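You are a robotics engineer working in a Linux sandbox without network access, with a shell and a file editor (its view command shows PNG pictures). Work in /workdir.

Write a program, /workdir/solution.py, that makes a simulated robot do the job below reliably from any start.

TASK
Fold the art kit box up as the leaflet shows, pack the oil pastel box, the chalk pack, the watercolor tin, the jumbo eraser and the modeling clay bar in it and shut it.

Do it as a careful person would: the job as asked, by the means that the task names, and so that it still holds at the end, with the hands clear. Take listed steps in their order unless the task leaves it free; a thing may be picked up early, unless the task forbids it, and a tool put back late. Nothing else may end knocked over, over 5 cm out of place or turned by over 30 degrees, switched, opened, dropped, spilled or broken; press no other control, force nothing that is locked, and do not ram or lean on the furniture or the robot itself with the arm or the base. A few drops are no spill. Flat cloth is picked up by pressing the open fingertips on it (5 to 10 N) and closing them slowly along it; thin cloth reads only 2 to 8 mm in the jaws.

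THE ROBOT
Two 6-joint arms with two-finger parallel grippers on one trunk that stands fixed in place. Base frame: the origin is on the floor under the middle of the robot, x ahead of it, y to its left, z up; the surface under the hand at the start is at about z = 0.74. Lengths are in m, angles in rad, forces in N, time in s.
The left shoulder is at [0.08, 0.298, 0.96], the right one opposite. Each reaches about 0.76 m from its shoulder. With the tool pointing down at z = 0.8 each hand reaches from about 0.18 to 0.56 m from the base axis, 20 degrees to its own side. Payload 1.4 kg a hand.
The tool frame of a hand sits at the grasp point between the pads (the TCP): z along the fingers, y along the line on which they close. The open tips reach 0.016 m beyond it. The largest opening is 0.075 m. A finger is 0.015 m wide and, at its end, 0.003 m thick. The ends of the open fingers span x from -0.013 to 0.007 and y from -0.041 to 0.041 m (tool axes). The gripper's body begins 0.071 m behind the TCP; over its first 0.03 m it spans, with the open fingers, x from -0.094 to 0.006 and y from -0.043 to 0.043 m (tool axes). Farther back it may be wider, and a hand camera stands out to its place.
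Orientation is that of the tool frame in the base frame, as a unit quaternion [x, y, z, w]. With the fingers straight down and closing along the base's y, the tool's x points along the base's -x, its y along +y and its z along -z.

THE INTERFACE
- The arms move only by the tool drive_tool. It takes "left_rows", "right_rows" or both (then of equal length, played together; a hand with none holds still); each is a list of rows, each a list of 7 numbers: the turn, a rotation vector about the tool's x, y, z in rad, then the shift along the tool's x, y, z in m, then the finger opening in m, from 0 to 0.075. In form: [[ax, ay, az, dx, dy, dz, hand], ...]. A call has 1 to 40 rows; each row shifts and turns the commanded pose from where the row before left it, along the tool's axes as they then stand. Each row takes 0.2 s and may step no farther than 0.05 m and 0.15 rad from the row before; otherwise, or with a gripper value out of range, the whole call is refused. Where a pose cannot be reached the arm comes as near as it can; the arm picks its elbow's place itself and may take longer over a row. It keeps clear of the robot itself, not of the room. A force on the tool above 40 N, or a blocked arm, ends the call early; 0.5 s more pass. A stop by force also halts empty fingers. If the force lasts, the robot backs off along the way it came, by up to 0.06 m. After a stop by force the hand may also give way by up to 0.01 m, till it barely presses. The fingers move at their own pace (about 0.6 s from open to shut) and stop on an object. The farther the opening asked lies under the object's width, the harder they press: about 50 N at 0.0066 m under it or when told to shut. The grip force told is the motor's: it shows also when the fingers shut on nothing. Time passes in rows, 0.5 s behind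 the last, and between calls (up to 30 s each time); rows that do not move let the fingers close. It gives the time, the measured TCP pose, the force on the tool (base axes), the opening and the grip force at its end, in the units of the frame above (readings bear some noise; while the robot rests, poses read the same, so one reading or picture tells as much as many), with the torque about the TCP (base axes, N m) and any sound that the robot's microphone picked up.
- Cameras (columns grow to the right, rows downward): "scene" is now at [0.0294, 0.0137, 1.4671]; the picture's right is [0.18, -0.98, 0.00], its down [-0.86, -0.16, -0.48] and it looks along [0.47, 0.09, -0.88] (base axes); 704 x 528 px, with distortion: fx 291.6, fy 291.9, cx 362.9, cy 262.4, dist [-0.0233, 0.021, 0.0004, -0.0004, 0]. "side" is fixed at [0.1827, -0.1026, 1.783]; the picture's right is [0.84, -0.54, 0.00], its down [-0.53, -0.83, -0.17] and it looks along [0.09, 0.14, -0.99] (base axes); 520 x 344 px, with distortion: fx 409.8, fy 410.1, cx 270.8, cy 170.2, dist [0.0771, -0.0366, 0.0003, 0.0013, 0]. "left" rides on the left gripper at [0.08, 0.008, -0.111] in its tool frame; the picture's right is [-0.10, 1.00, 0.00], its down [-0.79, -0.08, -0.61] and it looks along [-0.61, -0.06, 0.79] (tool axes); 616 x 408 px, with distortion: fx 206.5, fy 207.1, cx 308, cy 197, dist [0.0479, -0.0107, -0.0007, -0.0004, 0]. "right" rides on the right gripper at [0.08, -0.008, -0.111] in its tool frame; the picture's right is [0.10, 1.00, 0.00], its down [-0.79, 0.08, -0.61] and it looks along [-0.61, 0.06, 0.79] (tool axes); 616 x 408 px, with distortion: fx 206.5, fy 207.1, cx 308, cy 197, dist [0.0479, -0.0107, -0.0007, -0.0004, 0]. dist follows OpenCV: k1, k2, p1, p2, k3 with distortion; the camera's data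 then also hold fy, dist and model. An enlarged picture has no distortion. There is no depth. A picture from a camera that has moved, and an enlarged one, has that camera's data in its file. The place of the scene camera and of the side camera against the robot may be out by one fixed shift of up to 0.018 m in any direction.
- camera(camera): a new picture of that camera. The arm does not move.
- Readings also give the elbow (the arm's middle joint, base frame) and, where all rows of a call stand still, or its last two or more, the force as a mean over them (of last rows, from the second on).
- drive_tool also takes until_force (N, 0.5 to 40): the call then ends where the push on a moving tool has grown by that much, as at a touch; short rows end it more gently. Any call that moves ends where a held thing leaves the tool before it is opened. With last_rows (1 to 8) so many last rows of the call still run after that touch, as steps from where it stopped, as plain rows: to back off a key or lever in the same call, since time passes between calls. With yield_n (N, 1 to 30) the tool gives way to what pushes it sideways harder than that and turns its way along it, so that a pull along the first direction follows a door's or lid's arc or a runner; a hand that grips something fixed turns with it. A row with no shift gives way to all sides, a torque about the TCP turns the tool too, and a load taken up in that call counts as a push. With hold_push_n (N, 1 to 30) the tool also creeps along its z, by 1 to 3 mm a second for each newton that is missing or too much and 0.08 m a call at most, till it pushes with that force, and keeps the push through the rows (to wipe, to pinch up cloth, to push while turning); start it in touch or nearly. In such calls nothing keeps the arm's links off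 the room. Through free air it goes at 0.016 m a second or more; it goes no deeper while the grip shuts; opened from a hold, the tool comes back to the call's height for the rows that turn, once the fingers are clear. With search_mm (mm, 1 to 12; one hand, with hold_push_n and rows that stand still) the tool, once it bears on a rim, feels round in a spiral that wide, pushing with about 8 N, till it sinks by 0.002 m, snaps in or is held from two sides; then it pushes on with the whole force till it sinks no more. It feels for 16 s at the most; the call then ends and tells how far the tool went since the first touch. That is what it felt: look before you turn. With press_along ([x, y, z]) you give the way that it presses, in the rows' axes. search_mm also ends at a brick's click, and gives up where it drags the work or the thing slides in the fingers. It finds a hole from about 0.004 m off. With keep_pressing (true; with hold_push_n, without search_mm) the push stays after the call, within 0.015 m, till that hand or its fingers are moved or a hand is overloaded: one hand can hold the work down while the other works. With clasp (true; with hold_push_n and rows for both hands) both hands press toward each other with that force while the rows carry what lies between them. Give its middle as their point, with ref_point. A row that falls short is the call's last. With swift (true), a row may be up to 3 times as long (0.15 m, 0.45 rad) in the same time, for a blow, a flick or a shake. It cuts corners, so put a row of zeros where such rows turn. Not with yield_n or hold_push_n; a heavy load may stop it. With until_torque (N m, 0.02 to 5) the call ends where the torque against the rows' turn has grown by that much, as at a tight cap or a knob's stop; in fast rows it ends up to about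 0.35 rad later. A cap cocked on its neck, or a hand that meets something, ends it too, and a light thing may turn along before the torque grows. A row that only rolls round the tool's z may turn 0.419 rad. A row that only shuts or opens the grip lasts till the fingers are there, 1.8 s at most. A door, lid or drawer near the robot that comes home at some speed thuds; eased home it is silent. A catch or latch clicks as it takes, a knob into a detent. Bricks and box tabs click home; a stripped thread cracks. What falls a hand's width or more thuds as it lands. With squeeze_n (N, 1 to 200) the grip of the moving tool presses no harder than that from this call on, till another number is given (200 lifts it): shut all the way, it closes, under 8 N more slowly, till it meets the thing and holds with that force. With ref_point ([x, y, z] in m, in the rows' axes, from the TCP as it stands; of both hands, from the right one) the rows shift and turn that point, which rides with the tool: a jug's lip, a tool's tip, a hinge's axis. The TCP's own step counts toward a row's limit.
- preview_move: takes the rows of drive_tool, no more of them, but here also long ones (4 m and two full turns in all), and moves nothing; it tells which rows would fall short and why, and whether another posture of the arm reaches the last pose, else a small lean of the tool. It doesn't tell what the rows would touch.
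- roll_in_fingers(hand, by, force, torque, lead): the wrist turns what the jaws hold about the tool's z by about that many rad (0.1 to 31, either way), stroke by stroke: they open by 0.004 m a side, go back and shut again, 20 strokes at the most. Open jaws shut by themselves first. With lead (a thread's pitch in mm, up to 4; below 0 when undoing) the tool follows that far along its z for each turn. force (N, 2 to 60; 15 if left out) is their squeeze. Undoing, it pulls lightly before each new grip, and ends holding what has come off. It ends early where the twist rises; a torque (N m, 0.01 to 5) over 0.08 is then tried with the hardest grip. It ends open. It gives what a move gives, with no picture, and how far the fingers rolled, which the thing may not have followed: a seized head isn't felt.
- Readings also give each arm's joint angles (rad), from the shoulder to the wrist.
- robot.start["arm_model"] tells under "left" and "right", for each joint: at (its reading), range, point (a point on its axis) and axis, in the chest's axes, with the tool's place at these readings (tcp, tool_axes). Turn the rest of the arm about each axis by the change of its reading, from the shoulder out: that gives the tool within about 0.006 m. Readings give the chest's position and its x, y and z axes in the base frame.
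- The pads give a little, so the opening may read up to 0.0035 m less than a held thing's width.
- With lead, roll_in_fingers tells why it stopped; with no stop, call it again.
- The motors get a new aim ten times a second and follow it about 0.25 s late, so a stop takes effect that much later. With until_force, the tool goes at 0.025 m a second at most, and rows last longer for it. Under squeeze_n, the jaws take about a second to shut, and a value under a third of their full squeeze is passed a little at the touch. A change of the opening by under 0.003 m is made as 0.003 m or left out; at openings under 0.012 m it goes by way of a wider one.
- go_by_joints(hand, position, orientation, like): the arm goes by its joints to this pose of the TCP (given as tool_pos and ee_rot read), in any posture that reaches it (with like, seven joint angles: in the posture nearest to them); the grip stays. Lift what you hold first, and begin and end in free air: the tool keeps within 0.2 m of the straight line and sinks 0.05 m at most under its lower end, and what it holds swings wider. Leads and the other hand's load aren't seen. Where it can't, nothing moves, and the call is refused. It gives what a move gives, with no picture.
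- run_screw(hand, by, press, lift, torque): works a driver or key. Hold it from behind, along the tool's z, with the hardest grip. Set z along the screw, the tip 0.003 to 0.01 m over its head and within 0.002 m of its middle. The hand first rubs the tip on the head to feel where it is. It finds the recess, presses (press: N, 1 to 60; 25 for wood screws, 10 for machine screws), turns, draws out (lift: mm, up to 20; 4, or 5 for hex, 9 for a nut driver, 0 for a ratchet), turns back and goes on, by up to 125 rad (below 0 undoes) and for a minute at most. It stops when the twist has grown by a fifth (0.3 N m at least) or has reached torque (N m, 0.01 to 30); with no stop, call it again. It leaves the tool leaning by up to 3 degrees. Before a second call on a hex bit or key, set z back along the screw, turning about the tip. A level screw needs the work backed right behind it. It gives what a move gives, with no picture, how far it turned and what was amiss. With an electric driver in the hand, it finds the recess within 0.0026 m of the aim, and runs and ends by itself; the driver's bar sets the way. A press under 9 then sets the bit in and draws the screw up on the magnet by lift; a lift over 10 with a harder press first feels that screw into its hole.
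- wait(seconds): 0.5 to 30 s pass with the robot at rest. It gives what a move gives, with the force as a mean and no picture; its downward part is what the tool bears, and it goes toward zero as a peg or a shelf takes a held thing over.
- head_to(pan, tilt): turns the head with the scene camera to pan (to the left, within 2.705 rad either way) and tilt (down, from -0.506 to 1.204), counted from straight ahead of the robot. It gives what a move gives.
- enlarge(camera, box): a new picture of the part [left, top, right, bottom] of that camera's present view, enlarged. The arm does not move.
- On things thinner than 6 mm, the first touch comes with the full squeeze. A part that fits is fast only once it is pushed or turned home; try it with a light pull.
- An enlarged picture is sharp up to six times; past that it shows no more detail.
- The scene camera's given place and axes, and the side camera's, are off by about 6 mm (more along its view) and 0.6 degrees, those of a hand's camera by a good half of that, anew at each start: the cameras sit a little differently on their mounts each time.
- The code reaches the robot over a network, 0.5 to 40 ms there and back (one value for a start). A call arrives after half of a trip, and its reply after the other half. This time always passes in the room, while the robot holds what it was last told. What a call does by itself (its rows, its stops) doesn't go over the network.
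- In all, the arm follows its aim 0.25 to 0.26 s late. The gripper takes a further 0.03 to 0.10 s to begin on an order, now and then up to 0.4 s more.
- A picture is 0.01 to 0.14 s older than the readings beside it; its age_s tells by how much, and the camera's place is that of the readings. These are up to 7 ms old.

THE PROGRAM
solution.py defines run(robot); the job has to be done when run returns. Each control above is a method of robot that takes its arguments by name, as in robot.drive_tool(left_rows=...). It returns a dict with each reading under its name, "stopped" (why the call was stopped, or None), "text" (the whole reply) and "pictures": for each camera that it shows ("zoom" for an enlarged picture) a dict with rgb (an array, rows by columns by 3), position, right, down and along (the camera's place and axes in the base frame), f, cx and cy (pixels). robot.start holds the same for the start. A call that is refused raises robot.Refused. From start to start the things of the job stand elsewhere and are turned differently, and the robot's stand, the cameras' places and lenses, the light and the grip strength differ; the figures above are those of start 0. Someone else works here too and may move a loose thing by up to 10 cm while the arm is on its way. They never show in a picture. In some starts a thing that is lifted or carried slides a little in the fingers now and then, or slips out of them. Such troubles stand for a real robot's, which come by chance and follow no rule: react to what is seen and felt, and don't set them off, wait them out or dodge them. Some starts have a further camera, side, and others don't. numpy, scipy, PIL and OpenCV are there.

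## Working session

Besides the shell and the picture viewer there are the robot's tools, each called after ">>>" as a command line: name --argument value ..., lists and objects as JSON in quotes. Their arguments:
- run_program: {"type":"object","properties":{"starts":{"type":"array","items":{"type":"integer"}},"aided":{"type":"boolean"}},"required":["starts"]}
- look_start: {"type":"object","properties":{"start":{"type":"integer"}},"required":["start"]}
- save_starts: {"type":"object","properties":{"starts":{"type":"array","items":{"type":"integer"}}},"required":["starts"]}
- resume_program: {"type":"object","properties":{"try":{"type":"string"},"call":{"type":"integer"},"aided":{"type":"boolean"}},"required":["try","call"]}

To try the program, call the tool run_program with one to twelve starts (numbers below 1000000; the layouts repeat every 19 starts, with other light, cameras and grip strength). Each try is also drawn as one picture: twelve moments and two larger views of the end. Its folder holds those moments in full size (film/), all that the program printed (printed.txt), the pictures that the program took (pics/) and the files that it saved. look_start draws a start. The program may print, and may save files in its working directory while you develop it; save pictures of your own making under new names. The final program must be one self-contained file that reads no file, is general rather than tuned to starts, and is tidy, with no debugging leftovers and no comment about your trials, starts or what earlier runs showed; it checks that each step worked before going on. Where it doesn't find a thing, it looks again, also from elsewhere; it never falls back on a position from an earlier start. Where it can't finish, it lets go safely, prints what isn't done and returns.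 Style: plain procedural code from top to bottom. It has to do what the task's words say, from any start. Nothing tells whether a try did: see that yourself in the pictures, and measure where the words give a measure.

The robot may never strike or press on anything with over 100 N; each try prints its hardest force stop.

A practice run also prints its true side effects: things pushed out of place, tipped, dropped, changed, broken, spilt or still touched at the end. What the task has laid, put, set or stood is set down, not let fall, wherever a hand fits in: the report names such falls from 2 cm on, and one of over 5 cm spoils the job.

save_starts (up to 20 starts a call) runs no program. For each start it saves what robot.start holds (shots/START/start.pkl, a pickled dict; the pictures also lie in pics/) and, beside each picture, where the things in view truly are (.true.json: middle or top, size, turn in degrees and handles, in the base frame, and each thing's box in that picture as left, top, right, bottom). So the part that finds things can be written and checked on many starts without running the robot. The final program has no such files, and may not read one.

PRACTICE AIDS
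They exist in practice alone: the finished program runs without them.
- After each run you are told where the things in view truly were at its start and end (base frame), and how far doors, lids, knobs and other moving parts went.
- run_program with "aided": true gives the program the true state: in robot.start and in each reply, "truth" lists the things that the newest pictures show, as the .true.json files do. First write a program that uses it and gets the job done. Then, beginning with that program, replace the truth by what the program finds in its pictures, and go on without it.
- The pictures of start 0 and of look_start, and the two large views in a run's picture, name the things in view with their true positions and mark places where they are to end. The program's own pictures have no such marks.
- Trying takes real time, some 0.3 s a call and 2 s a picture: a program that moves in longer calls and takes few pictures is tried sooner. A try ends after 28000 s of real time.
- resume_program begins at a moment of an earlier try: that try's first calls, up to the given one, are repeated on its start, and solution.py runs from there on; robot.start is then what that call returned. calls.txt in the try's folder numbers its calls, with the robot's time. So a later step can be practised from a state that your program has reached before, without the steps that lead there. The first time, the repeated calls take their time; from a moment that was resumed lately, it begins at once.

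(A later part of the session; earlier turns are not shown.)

```bash
cd /workdir; wc -l src/*.py; cp -r src bak/src_$(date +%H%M); cat src/e_fold.py
```

```text
   172 src/a_arm.py
    97 src/b_box.py
   369 src/c_move.py
   381 src/d_see.py
   439 src/e_fold.py
   283 src/f_pack.py
    95 src/g_main.py
     5 src/x1.py
    14 src/x10.py
     3 src/x11.py
    23 src/x12.py
     9 src/x13.py
     8 src/x14.py
     7 src/x15.py
    35 src/x16.py
     5 src/x2.py
    32 src/x3.py
    36 src/x4.py
    12 src/x5.py
     5 src/x6.py
    33 src/x7.py
     2 src/x8.py
    16 src/x9.py
   162 src/z_dev.py
  2243 total

# ---------------------------------------------------------------- folding

def pad(point, out, along, lean, slant, yaw=0, w=75, force=(0, 0, 0), other=(0, 0, 0)):
    """The pad of the finger on the side `out` at a point. The tool's x lies about along `along`;
    the wrist leans by `lean` toward `out` and by `slant` toward `along`."""
    out, along = swing(yaw, out, along), swing(yaw, along, -out)
    down = swing(slant, -Z, -along)
    R = axes(swing(lean, down, -out), swing(slant, along, -Z))
    return stop(point, R, w, force, np.sign(R[:, 1] @ out), other)


def press_on(hand, spot, R, force):
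    """Set the shut fingers gently on a spot and lean on it."""
    spot = spot + S['floor'][hand] * Z
    move(hand, *[stop(spot + z * Z, R) for z in (9, 6.5, 4, 1.5, -1)], stop(spot, R, force=force))
    return lambda f: stop(spot, R, force=f)


def plan_stroke(after, ways, spots, force, step=30, sweeps=(), in_line=False):
    """Of these ways (cost, hand, stops) take the best, while the other hand holds the box on one of the spots.
    `after` holds the angles that the creases should keep."""
    tops = [(*thing['slot'], CARD + thing['size'][2], 0) for name, thing in SUPPLIES.items() if name in S['packed'] and thing['squeeze'] > 10]
    spots, force = (tops, force * 10 / np.linalg.norm(force)) if tops else (spots, force)
    cloud = box_cloud(*[S['angles'] | angles for angles in ({}, *sweeps)])
    cost, hand, stops, spot, R = choose(ways, spots, force, cloud, in_line)
    return dict(action=make_stroke, cost=cost, hand=hand, stops=stops, spot=spot, R=R, force=force, step=step, after=after)


def shifted(stops, mm):
    """All stops of a stroke, so much higher."""
    return {stage: [dict(p, T=raised(p, mm)['T']) for p in path] for stage, path in stops.items()}


def make_stroke(hand, stops, spot, R, force, step, **_):
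    holder = OTHER[hand]
    travel({hand: stops['near'][0], holder: stop(spot + 12 * Z, R)})
    held = stop(spot + S['floor'][holder] * Z, R, force=force)
    rehearse(*[{hand: stops[stage], holder: [held]} for stage in ('land', 'push', 'fold', 'seat') if stage in stops])
    hold = press_on(holder, spot, R, force * Z)
    if 'land' in stops:
        move(hand, *stops['land'], step=3)
    if 'feel' in stops:
        move(hand, *stops['feel'], rest=1)
        off = np.clip(fingertip(hand)[2] - S['floor'][hand], -8, 8)
        S['floor'][hand] += off / 2
        stops = shifted(stops, off)
    go({hand: stops['push'], holder: [hold(force * Z), hold(force)]}, step)
    move(hand, *stops['fold'], step=step)
    for p in stops.get('seat', []):
        move(hand, p, step=8, rest=3)
    go({hand: stops['leave'], holder: [hold(force * [0.5, 0.5, 1]), hold(force * Z)]})
    move(holder, hold(0 * Z), raised(hold(0 * Z), 10))


def lift_ways(out, hinge, length, places, radial, tangential, top):
    """Ways to catch the edge of a flat panel with the tip of a pad and bend it up by `top` degrees."""
    def stops(hand, along, place, slant):
        def at(angle, force=(0, 0, 0), off=0, up=0):
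            point = (hinge + off) * out + place * np.cross(Z, out) + length * swing(angle, out)
            return pad(point + (up + S['floor'][hand]) * Z, out, along, 6, slant, 12 * np.sign(slant), 75, force)

        def pushing(angle, share=1):
            return at(angle, share * (min(0.2 + angle / 18, 1) * tangential * swing(angle + 90, out)
                                      - radial * swing(angle, out)))

        return dict(near=[at(0, off=9, up=12)], land=[at(0, off=9, up=-1.5)], feel=[at(0, -5 * Z, off=9)],
                    push=[at(0, -2 * Z, off=3, up=-1), at(0, -2 * Z - radial * out, up=-1)],
                    fold=[pushing(a) for a in np.linspace(0, top, 8)[1:]],
                    leave=[pushing(0.7 * top, 0.4), at(top / 2), at(top / 2, off=10)])

    return [(abs(slant - 4) / 25 + abs(place) / 100, hand, stops(hand, s * np.cross(Z, out), place, slant))
            for hand in HANDS for s in (1, -1) for place in places for slant in (8, 15, -8)]


def side_stops(hand, out, along, v, slant, now):
    """A pad catches the edge of a side wall, which stands at `now` degrees, and presses it nearly flat on the floor."""
    edge = 52.6
    height = edge * np.sin(np.radians(now))
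    depth = min(height, 12)

    def at(angle, force=(0, 0, 0), off=0, up=0, w=75):
        radius = edge - (depth + 2) * (angle > 90)
        point = (SIDE_U + off) * out + v * V + radius * swing(angle, out) - depth * (angle <= 90) * Z
        return pad(point + (up + S['floor'][hand]) * Z, out, along, 6, slant, 12 * np.sign(slant), w, force)

    def pushing(angle, radial, tangential):
        force = tangential * swing(angle + 90, out) - radial * swing(angle, out)
        return at(angle, force, up=2 * (angle > 90), w=np.interp(angle, [75, 120], [75, 34]))

    down = 2 * Z * (height <= depth)
    return dict(near=[at(now, off=9, up=12)], land=[at(now, off=9, up=-1.5)],
                push=[at(now, -down, off=3, up=-1), at(now, -down / 2 - 5 * out, up=-1)],
                fold=[pushing(a, np.clip(5 / np.tan(np.radians(a)), 1.5, 8), min(1 + (a - now) / 4, 5.3))
                      for a in np.r_[now + 8:124:12]]
                + [pushing(133, 2, 6.5), pushing(141, 3, 11), pushing(149, 3, 15)] + [pushing(156, 3, 17)] * 35,
                leave=[pushing(135, 1, 5), pushing(110, 0, 2), at(80, w=40), at(80, off=12, up=5, w=40)])


def floor_spots(out, depths, widths=(-30, 0, 30)):
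    """Spots on the box's floor, so far toward `out`; the farther, the better."""
    return [(*(d * out + w * np.cross(Z, out) + CARD * Z), (max(depths) - d) / 200 + abs(w) / 100)
            for d in depths for w in widths]


def plan_side(side):
    out, now = U if side == 'far' else -U, S['angles'][side]
    if now < 6:
        return plan_stroke({side: 14}, lift_ways(out, SIDE_U, 52.6, (-60, -30, 0, 30, 60), 9.5, 5.5, 48),
                           floor_spots(out, (-45, -10, 25), range(-60, 61, 20)), 6 * out - 18 * Z, in_line=True)
    ways = [(abs(slant - 4) / 25 + abs(v) / 100, hand, side_stops(hand, out, along, v, slant, now))
            for hand in HANDS for along in (V, -V) for v in (-60, -30, 0, 30, 60) for slant in (8, 16, 24, -8, -16)]
    return plan_stroke({side: 86, side + ' front': -28, side + ' back': -28}, ways, floor_spots(out, (-70, -45, -20)), 3 * out - 14 * Z)


def ear_stops(out, end, along, lean, slant, roll):
    """The outer finger sweeps the ear in, the inner one takes over, and both pinch it against its wall."""
    R = axes(swing(lean, swing(slant, -Z, -along), -out), swing(roll, swing(slant, along, -Z), out))
    middle = 103 + 12 * np.tan(np.radians(lean))
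    lead = 5 + 20 * np.tan(np.radians(45 - slant)) if along @ end > 0 else 6

    def at(u, v, z, w, push=0, angle=0):
        return stop(u * out + (v + lead) * end + z * Z, R, w, push * swing(angle, -out, -end))

    return dict(near=[at(126, 126, 65, 70)], push=[at(126, 126, 20, 70), at(100, 128, 18, 60)],
                fold=[at(84, 130, 18, 56, 1), at(68, 126, 18, 46, 1.2, 25), at(56, 112, 20, 38, 1.2, 55),
                      at(50, 82, 24, 38, 1.2, 90), at(54, 112, 24, 42), at(62, 140, 24, 50), at(118, 140, 26, 66),
                      at(116, 116, 28, 70, 1, 60), at(113, 92, 32, 72, 1.5, 80),
                      at(112, 75, 32, 68, 1.5, 90), at(middle, 58, 31, 55, 1.2, 90),
                      at(middle, 48, 30, 35, 0.6, 90)] + [at(middle, 48, 30, 17)] * 3,
                leave=[at(middle, 58, 30, 55), at(111, 80, 32, 70), at(112, 102, 34, 72), at(112, 106, 78, 72)])


def plan_ear(ear):
    out, end = U if 'far' in ear else -U, V if 'front' in ear else -V
    ways = [(max(5 - lean, 0) / 10 + max(lean - 5, 0) / 20 + abs(roll) / 25 + abs(tilt - (30 if s > 0 else 10)) / 20, hand,
             ear_stops(out, end, s * end, lean, s * tilt, roll))
            for hand in HANDS for s in (1, -1) for lean in (0, -8, 8, -16, 16) for tilt in (25, 15, 35, 5, -5)
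            for roll in (0, -15, 15)]
    spots = [(*(u * out + v * end + CARD * Z), np.hypot(u, v) / 150) for u in (-50, 0) for v in (-50, -10)]
    return plan_stroke({ear: 83}, ways, spots, -12 * Z, 15)


def inner_wall(u, front, top, inner, radius):
    """A point on the inner wall, so far from its crease."""
    return (u * U + FRONT_V * V + CARD / 2 * Z + WALL * swing(front, V) + 6.4 * swing(front + top, V)
            + radius * swing(front + top + inner, V))


def crease_stops(hand, along, u, slant):
    """The jaws slip over the inner wall; one fingertip holds the front wall down while they bend its top crease."""
    _, v, z = inner_wall(u, *[S['angles'][name] for name in ('front', 'top', 'inner')], 50.2) - FRONT_V * V
    now, length = np.degrees(np.arctan2(z, v)), np.hypot(v, z)

    def edge(angle, depth, lean, w, radial=0, tangential=0, off=0):
        point = u * U + (FRONT_V + off) * V + length * swing(angle, V) - depth * swing(lean, Z, V)
        force = tangential * swing(angle + 90, V) - radial * swing(angle, V)
        return pad(point + S['floor'][hand] * Z, V, along, lean, slant, 0, w, force)

    def wall(angle, radius, lean, w, down=0, up=0):
        point = u * U + FRONT_V * V + radius * swing(angle, V) + (CARD + up + S['floor'][hand]) * Z
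        return pad(point, -V, along, -lean, slant, 0, w, -down * Z)

    return dict(near=[edge(now, -2, 6, 60, off=10)], land=[edge(now, 12, 6, 60, off=10)],
                push=[edge(now, 12, 6, 60, off=3), edge(now, 12, 6, 60, 3)],
                fold=[edge(now + 12, 12, 14, 60, 4, 2.5), edge(now / 2 + 38, 14, 14, 60, 2, 2.7), edge(62, 14, 10, 56, 1, 2.7)]
                + [edge(80, 14, 6, 50, 0.5, 2.7)] * 8 + [edge(55, 18, 20, 50, 0, 1), edge(29, 22, 38, 50)]
                + [wall(53, 42, 38, 42), wall(37, 42, 37, 34, 1), wall(27, 42, 28, 30, 4), wall(14, 42, 13, 26, 7),
                   wall(0, 43, 0, 22, 10), wall(0, 48, 0, 11, 10)] + [wall(0, 53, 0, 0, 9)] * 3 + [wall(0, 53, -22, 0, 9)] * 8,
                leave=[wall(0, 53, 0, 0, 5), wall(0, 48, 4, 25, 2), wall(0, 42, 8, 55, up=8), wall(0, 42, 8, 55, up=85)])


def raise_stops(hand, along, u, slant):
    """A pad against the creased top of the front wall stands that wall up."""
    now = [S['angles'][name] for name in ('front', 'top', 'inner')]
    outside = max(inner_wall(u, *now, r)[1] for r in (0, 53)) + 10

    def at(v, z, force=(0, 0, 0)):
        return pad([u, v, z + S['floor'][hand]], V, along, 5, slant, 0, 75, force)

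    def pushing(angle, inward):
        _, v, z = inner_wall(u, angle, 0, 0, -6.4)
        return at(v + 1.5 + 15 / np.tan(np.radians(angle)) * (angle > 85), max(z - 17, 3), max(2 - angle / 30, 0) * Z - inward * V)

    first = max(now[0] + 8, 22)
    low = max(WALL * np.sin(np.radians(first)) - 15.5, 3)
    return dict(near=[at(outside, 45)], push=[at(outside, low), at(outside - 15, low, -V)],
                fold=[pushing(first, 5), pushing(first, 9), pushing(first, 9)]
                + [pushing(a, np.interp(a, [40, 70], [9, 6.5])) for a in np.linspace(first, 82, 7)[1:]],
                leave=[pushing(62, 3), pushing(45, 0), at(146, 40), at(150, 100)])


def roll_stops(hand, along, u, slant):
    """The outer finger stands the front wall up and backs it; the inner one takes the inner wall over and down."""
    def at(v, z, lean, w, push=0, other=(0, 0), down=0):
        return pad([u, v, z + S['floor'][hand]], V, along, lean, slant, 0, w, [0, -push, -down], [0, *other])

    free = at(105, 27, 0, 34)
    return dict(near=[at(180, 58, 50, 54)], push=[at(180, 33, 50, 54), at(164, 33, 50, 54)],
                fold=[at(135, 32, 50, 54, 0, (-1.5, -0.3)), at(110, 31, 50, 54, 0, (-2, -1.5)),
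                      at(93, 29, 51, 54, 5, (-1.5, -1.5)), at(93, 29, 41, 53, 4, (-0.5, -4)),
                      at(93, 28, 31, 52, 2.5, (0, -6.5)), at(93, 27, 18, 47, 3, (3, -8.5)),
                      at(93, 26, 3, 38, 7, (5, -8)), at(100, 25, -14, 34, 9, (7.5, -7)),
                      at(99, 25, -14, 22, 9, (8, -7)), at(94, 25, -12, 8, 1, down=8), at(94, 25, -12, 8, 1, down=8)],
                seat=[at(97, 25, -17, 12, 1, down=10), at(100, 26, -21, 15, 1, down=12), at(103, 27, -25, 18, 1, down=14), at(105, 27, -25, 22, 1, down=14), at(106, 27, -25, 26, 1, down=8)],
                leave=[at(107, 27, -15, 32), free, raised(free, 55), raised(free, 90)])


def plan_front(_):
    def ways(stops, slants):
        return [(abs(slant) / 20 + abs(u) / 60, hand, stops(hand, along, u, slant))
                for hand in HANDS for along in (U, -U) for u in (-25, 0, 25) for slant in slants]

    front, top = S['angles']['front'], S['angles']['top']
    if on_panel('inner', (0, 201))[2] < 13:
        return plan_stroke(dict(front=10, top=4, inner=3), lift_ways(V, FRONT_V, 109.7, (-25, 0, 25), 9, 3, 44),
                           floor_spots(V, (-20, 5, 30)), 5 * V - 18 * Z, in_line=True)
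    if top < 30:
        return plan_stroke(dict(front=10, top=54, inner=3), ways(crease_stops, (0, 8, -8, 16, -16)),
                           floor_spots(V, (-50, -25, 0)), 2 * V - 16 * Z, 15)
    if front < 30:
        return plan_stroke(dict(front=43, top=55, inner=3), ways(raise_stops, (0, 10, -10, 20, -20)),
                           floor_spots(V, (-60, -40, -20)), 3 * V - 18 * Z, 15)
    return plan_stroke(LATCHED, ways(roll_stops, (0, 10, -10, 20, -20)), floor_spots(V, (-65, -45)), 2 * V - 18 * Z, 15)


def on_panel(name, point, **angles):
    """Where a point (u, v) of the flat blank has gone, with these creases at other angles than now."""
    return carry(panel_frames(S['angles'] | angles)[name], [*point, CARD / 2])


def lid_stops(hand, along, u, slant, lean):
    """A pad goes under the flap and bends the lid up; then the jaws take the flap and draw the back wall after it."""
    def at(back, lid, w=75, push=0, pull=0, off=0, depth=26):
        angle = back + lid
        leaning = np.interp(angle, [20, 64, 90], [lean, 27, 4])
        edge = on_panel('flap', (u, -361.7), back=back, lid=lid)
        point = edge - depth * swing(max(angle, 90 - leaning), -V) - (1.5 + off) * swing(leaning, V)
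        point[2] = max(point[2], 10) + S['floor'][hand]
        return pad(point, -V, along, leaning, slant, 0, w, push * swing(angle + 90, -V) + pull * swing(angle, -V))

    now = S['angles']['back'], S['angles']['lid']
    return dict(near=[at(*now, off=22, depth=-20)], push=[at(*now, off=22), at(*now, off=5)],
                fold=[at(*state, push=1.2) for state in np.linspace([now[0], now[1] + 8, 75], [8, 56, 30], 7)]
                + [at(8, 56, 0, 1)] * 4 + [at(*state, 0, 1, 7.5) for state in np.linspace([14, 52], [66, 24], 5)]
                + [at(66, 24, 0, 1, 7.5)] * 12,
                leave=[at(50, 26, 0, 0.3, 1), at(32, 28, 0)] + [at(32, 28, 50, off=22)] * 2 + [at(32, 28, 50, off=22, depth=-25)])


def behind_lid(u, back, lid, along_lid, off=0):
    """A point behind the lid's outer face, so far from its hinge."""
    return on_panel('lid', (u, -144.8 - along_lid), back=back, lid=lid) - (1.5 + off) * swing(back + lid + 90, -V)


def back_stops(hand, along, u, slant, lean):
    """The shut fingers push the lid upright, come in low behind it, wedge the back wall up and press it home."""
    def at(v, z, push=0):
        return pad([u, v, z + S['floor'][hand]], -V, along, lean, slant, 0, 0, push * V)

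    def on_lid(*place, push=0):
        return at(*behind_lid(u, *place)[1:], push)

    now = S['angles']['back'], S['angles']['lid']
    low = np.clip(WALL * np.sin(np.radians(now[0])) - 5, 8, 16)
    return dict(near=[on_lid(*now, 240, 30)], push=[on_lid(*now, 195, 30), on_lid(*now, 190, 10)],
                fold=[on_lid(*place, push=0.6) for place in ((32, 35, 190), (44, 46, 185), (46, 42, 125))]
                + [at(-155, 75, 0.6), at(-163, low + 6, 0.6), at(-150, low, 1), at(-135, low, 2), at(-120, low + 6, 4),
                   at(-108, 30, 5.5), at(-100, 36, 6.5)] + [at(-93, 40, 8.5)] * 32,
                leave=[at(-110, 34, 4), at(-150, 30), at(-205, 60), at(-250, 130)])


def plan_back(_):
    spots = floor_spots(-V, (-55, -35, -10, 20))
    flat = max(S['angles'][name] for name in ('far wing', 'near wing', 'flap')) < 35
    if flat and on_panel('flap', (0, -361.7))[2] < 18:
        return plan_stroke(dict(back=4, lid=5), lift_ways(-V, FRONT_V, 270, (-40, 0, 40), 5, 1.3, 36), spots, -2 * V - 16 * Z)
    if flat and S['angles']['back'] < 13:
        ways = [(abs(slant) / 20 + abs(u) / 100 + (50 - lean) / 20, hand, lid_stops(hand, along, u, slant, lean))
                for hand in HANDS for along in (U, -U) for u in (-40, 0, 40) for slant in (0, 12, -12, 24, -24)
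                for lean in (50, 40, 30)]
        return plan_stroke(dict(back=20, lid=23), ways, floor_spots(-V, (-5, 15, 40)), -20 * Z, sweeps=[dict(back=80, lid=12)])
    ways = [(abs(slant) / 20 + abs(u) / 60 + abs(45 - lean) / 10, hand, back_stops(hand, along, u, slant, lean))
            for hand in HANDS for along in (U, -U) for u in (-30, 0, 30) for slant in (0, 12, -12, 24, -24)
            for lean in (45, 38)]
    return plan_stroke(dict(back=42, lid=27), ways, spots, -3 * V - 20 * Z, sweeps=[dict(back=91, lid=a) for a in (0, 22)])


def lid_axes(**angles):
    """The direction from the lid's hinge to its flap, and the normal of its inner face."""
    frame = panel_frames(S['angles'] | angles)['lid']
    return -frame[:3, 1], frame[:3, 2]


def wing_bend_stops(name, tilt, facing, first, last):
    """The jaws take a wing by its top corner and turn it about its crease."""
    out, (up, inward) = PANELS[name][2], lid_axes()
    root = on_panel('lid', (107 * out[0], -276 + tilt / 4))

    def at(tool, wing, w, back=0):
        along = swing(tool, out, inward)
        R = axes(-swing(tilt, up, along), facing * swing(tilt, along, -up))
        return stop(root + (27 - tilt / 15) * swing(wing, out, inward) - back * R[:, 2], R, w)

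    now = S['angles'][name]
    first = max(first, now)
    return dict(near=[at(first, now, 50, 50)], push=[at(first, now, 50), at(first, now, 50)],
                fold=[at(first, (first + now) / 2, 20)] + [at(first, first, 0)] * 3
                + [at(a, a, 0) for a in np.linspace(first, last, 9)[1:]] + [at(last, last, 0)] * 10,
                leave=[at(a, a, 0) for a in np.linspace(last, 70, 4)] + [at(70, 70, 36)] * 2 + [at(70, 70, 36, 55)])


def wing_press_stops(name, tilt, facing, first):
    """The back of one finger pushes a wing upright by its edge; the hand, turned by `first` degrees at the start,
    turns till the other finger is behind the lid, and they press the wing flat against the lid."""
    out, (up, inward) = PANELS[name][2], lid_axes()
    root = on_panel('lid', (107 * out[0], -279 + tilt / 4))

    def at(beyond, over, turned, w, push=0, lift=0):
        if turned > first:
            turned, w = first, np.interp(first, [26, 52, 78], [46, 40, 22])
        along = swing(turned, out, inward)
        R = axes(-swing(tilt, up, along), facing * swing(tilt, along, -up))
        point = root + beyond * out + over * inward + 6 * abs(R[:, 2] @ up) * along - lift * R[:, 2]
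        return stop(point, R, w, -push * out, np.sign(R[:, 1] @ swing(turned + 90, out, inward)))

    return dict(near=[at(44, 27, 78, 20, lift=35)], push=[at(44, 27, 78, 20)],
                fold=[at(18, 26, 78, 20, 0.8), at(4, 26, 78, 24, 2), at(2, 25, 52, 40, 2.2), at(1, 25, 26, 46, 2.4),
                      at(-2, 25, 0, 44, 3), at(-13, 24, 0, 36, 5), at(-24, 19, 0, 25, 5.5), at(-29, 10, 0, 12, 3.5)]
                + [at(-29, 5, 0, 0, 1.5)] * 15,
                leave=[at(-26, 25, 0, 30), at(-10, 48, 0, 60), at(10, 55, 0, 70), at(25, 55, 0, 70, lift=40)])


def flap_stops(along, u, slant, low):
    """The jaws take the flap and turn it about its crease, while the lid leans back to `low` degrees."""
    back, lid, now = (S['angles'][name] for name in ('back', 'lid', 'flap'))

    def at(flap, w, away=0):
        give = max(back + lid - low, 0) * np.clip((flap - now) / 55, 0, 1) / 2
        angles = dict(back=back - give, lid=lid - give, flap=flap)
        frame = panel_frames(S['angles'] | angles)['flap']
        R = axes(swing(slant, frame[:3, 1], -along), swing(slant, along, frame[:3, 1]))
        return stop(on_panel('flap', (u, -339), **angles) - away * R[:, 2], R, w)

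    return dict(near=[at(now, 60, 50)], push=[at(now, 60), at(now, 60)],
                fold=[at(now, 0)] * 4 + [at(a, 0) for a in np.linspace(now, 118, 7)[1:]] + [at(118, 0)] * 12,
                leave=[at(85, 0), at(58, 0), at(58, 50), at(58, 50), at(58, 50, 50)])


def plan_wing(wing):
    out, spots = PANELS[wing][2], floor_spots(-V, (-10, 20, 50), (-50, 0, 50))
    if S['angles']['back'] < 30:
        return plan_back('back')
    if S['angles'][wing] < 55:
        ways = [(first / 60 + (130 - last) / 20, hand, wing_bend_stops(wing, tilt, facing, first, last))
                for hand in HANDS for tilt, facing in ((0, -1), (15, -1), (30, -1), (45, 1), (60, 1))
                for first in (0, 20, 40) for last in (130, 120)]
        return plan_stroke({wing: 70}, ways, spots, -20 * Z, 20)
    ways = [(max(3 * (95 - S['angles'][wing]) - first, 0) / 15 + first / 200, hand, wing_press_stops(wing, tilt, facing, first))
            for hand in HANDS for tilt, facing in ((0, -1), (15, -1), (30, -1), (35, 1), (45, 1), (60, 1))
            for first in (78, 60, 40, 10)]
    return plan_stroke({wing: 99}, ways, spots, 2 * out - 20 * Z, 20)


def plan_flap(_):
    ways = [(abs(slant) / 20 + abs(u) / 50 + (low - 20) / 20, hand, flap_stops(along, u, slant, low))
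            for hand in HANDS for along in (U, -U) for u in (-40, 0, 40) for slant in (0, 15, -15) for low in (50, 35, 20)]
    return plan_stroke(dict(back=5, lid=22, flap=58), ways, floor_spots(-V, (-50, -20, 10), (-50, 0, 50)), -12 * Z, 20)


def reopen_stops(hand, along, u, slant):
    """The shut fingers draw a lid that has sprung up back by its flap and lay it flat."""
    def at(back, lid, over, push=0):
        point = behind_lid(u, back, lid, 166, -3 - over) + S['floor'][hand] * Z
        return pad(point, V, along, 5, slant, 0, 0, -push * swing(back + lid + 90, -V))

    back, lid = S['angles']['back'], S['angles']['lid']
    return dict(near=[raised(at(back, lid, 62), 15)], push=[at(back, lid, 62)],
                fold=[at(0.7 * back, 0.8 * lid, 30, 0.5), at(0.35 * back, 0.7 * lid, 15, 0.8), at(2, 0.5 * lid, 3, 1)] + [at(0, 3, 0, 1.5)] * 8,
                leave=[at(5, 25, 5), at(25, 35, 25), at(25, 35, 65)])


def shut_stops(hand, along, u, slant):
    """The upper finger raises the lid, bears on it near its hinge till the back wall is up, and slides on to its middle."""
    def at(back, lid, along_lid, push=0, off=0, lean=45, w=52, slide=0):
        point = behind_lid(u, back, lid, along_lid, off) + S['floor'][hand] * Z
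        return pad(point, V, along, -lean, slant, 0, w, push * (swing(back + lid + 90, -V) + slide * swing(back + lid, -V)))

    def bearing(lid, push, off=0):
        return at(89, lid, 100, push, off, np.interp(lid, [58, 90], [40, 27]), 0, 0.3)

    back, lid = S['angles']['back'], S['angles']['lid']
    return dict(near=[at(back, lid, 205, off=21, lean=32)], push=[at(back, lid, 172, off=21, lean=38), at(back, lid, 165, off=8, lean=40)],
                fold=[at(b, a, d, f, 3) for b, a, d, f in ((30, 35, 165, 0.4), (48, 47, 160, 0.6), (52, 44, 100, 0.8), (58, 42, 38, 2),
                                                           (74, 44, 36, 3), (90, 48, 36, 4.4), (90, 56, 38, 5))],
                slide=[at(90, 58, 48, 4.6, 1, 42, 34, 0.6), at(90, 60, 70, 3.4, 0, 40, 0, 0.7), at(90, 62, 104, 2.4, 0, 40, 0, 0.7)],
                dip=[bearing(66, 2.8)], sweep=[bearing(66, 3), bearing(66, 3.4), bearing(66, 3.8)],
                down=[bearing(70, 4.8), bearing(75, 6.5), bearing(82, 9), bearing(88, 10.5)],
                home=[bearing(89, 10)] * 2 + [bearing(93, 9)],
                leave=[bearing(91, 0), bearing(90, 0, 50)])


def guide_stops(hand, along, u, slant):
    """The fingers back the front wall; then the back of one guides the flap in behind that wall."""
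    def at(v, z, w=0, lean=22, push=0):
        return pad([u, v, z + S['floor'][hand]], -V, along, -lean, slant, 0, w, -push * V)

    return dict(near=[at(115, 75, 0, 40)], push=[at(115, 42, 0, 40), at(99, 42, 0, 40), at(98, 42, 0, 40, 0.8)],
                fold=[at(96, 42, 0, 40, push) for push in (0.8, 0.8, 0.8, 1.2, 1.8, 2.2, 2.4)],
                slide=[at(95, 42, 0, 40, push) for push in (3.4, 2.6, 1.6)],
                dip=[at(130, 50, 0, 40), at(135, 102, 68)],
                sweep=[at(105, 96, 68), at(89, 86, 68, push=1.4), at(75, 80, 68, push=2.7)],
                down=[at(74, 66, 68, push=2.9), at(74, 57, 68, push=2.9), at(75, 57, 68, push=2.8), at(77, 58, 68, push=2.4)],
                home=[at(85, 84, 68, push=0.8), at(112, 90, 68)], leave=[at(120, 110, 68)])


def plan_shut(_):
    """Shut the lid; first open one that has sprung up again, and make up for a wing or flap that has come unfolded."""
    def ways(hand, stops, places):
        return [(abs(slant) / 20 + abs(u) / 40, hand, stops(hand, along, u, slant))
                for along in (U, -U) for u in places for slant in (0, 12, -12, 24, -24)]

    wing = min(('far wing', 'near wing'), key=S['angles'].get)
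    if S['angles']['lid'] > 38:
        return plan_stroke(dict(back=12, lid=28), ways('right', reopen_stops, (-20, 0, 20)), floor_spots(V, (40, 60), (-50, 0, 50)), V - 14 * Z, 15)
    if S['angles'][wing] < 84:
        return plan_wing(wing)
    if S['angles']['flap'] < 48:
        return plan_flap('flap')
    right = reachable(ways('right', shut_stops, (-20, 0, 20)))[0]
    u = in_box(carry(right[2]['push'][0]['T'], TIP))[0]
    left = reachable(ways('left', guide_stops, (u,)))[0]
    return dict(action=shut, cost=right[0] + left[0], right=right[2], left=left[2], after=dict(back=88, lid=94, flap=86))


def shut(right, left, **_):
    travel({'right': right['near'][0], 'left': left['near'][0]})
    rehearse(*[{'right': right[stage], 'left': left[stage]} for stage in ('push', 'fold', 'slide', 'dip', 'sweep', 'down')])
    for stage, step, rest in (('push', 15, 0), ('fold', 15, 0), ('slide', 10, 0), ('dip', 12, 2), ('sweep', 6, 2), ('down', 3, 5), ('home', 6, 4), ('leave', 15, 0)):
        go({'right': right[stage], 'left': left[stage]}, step, rest)
```

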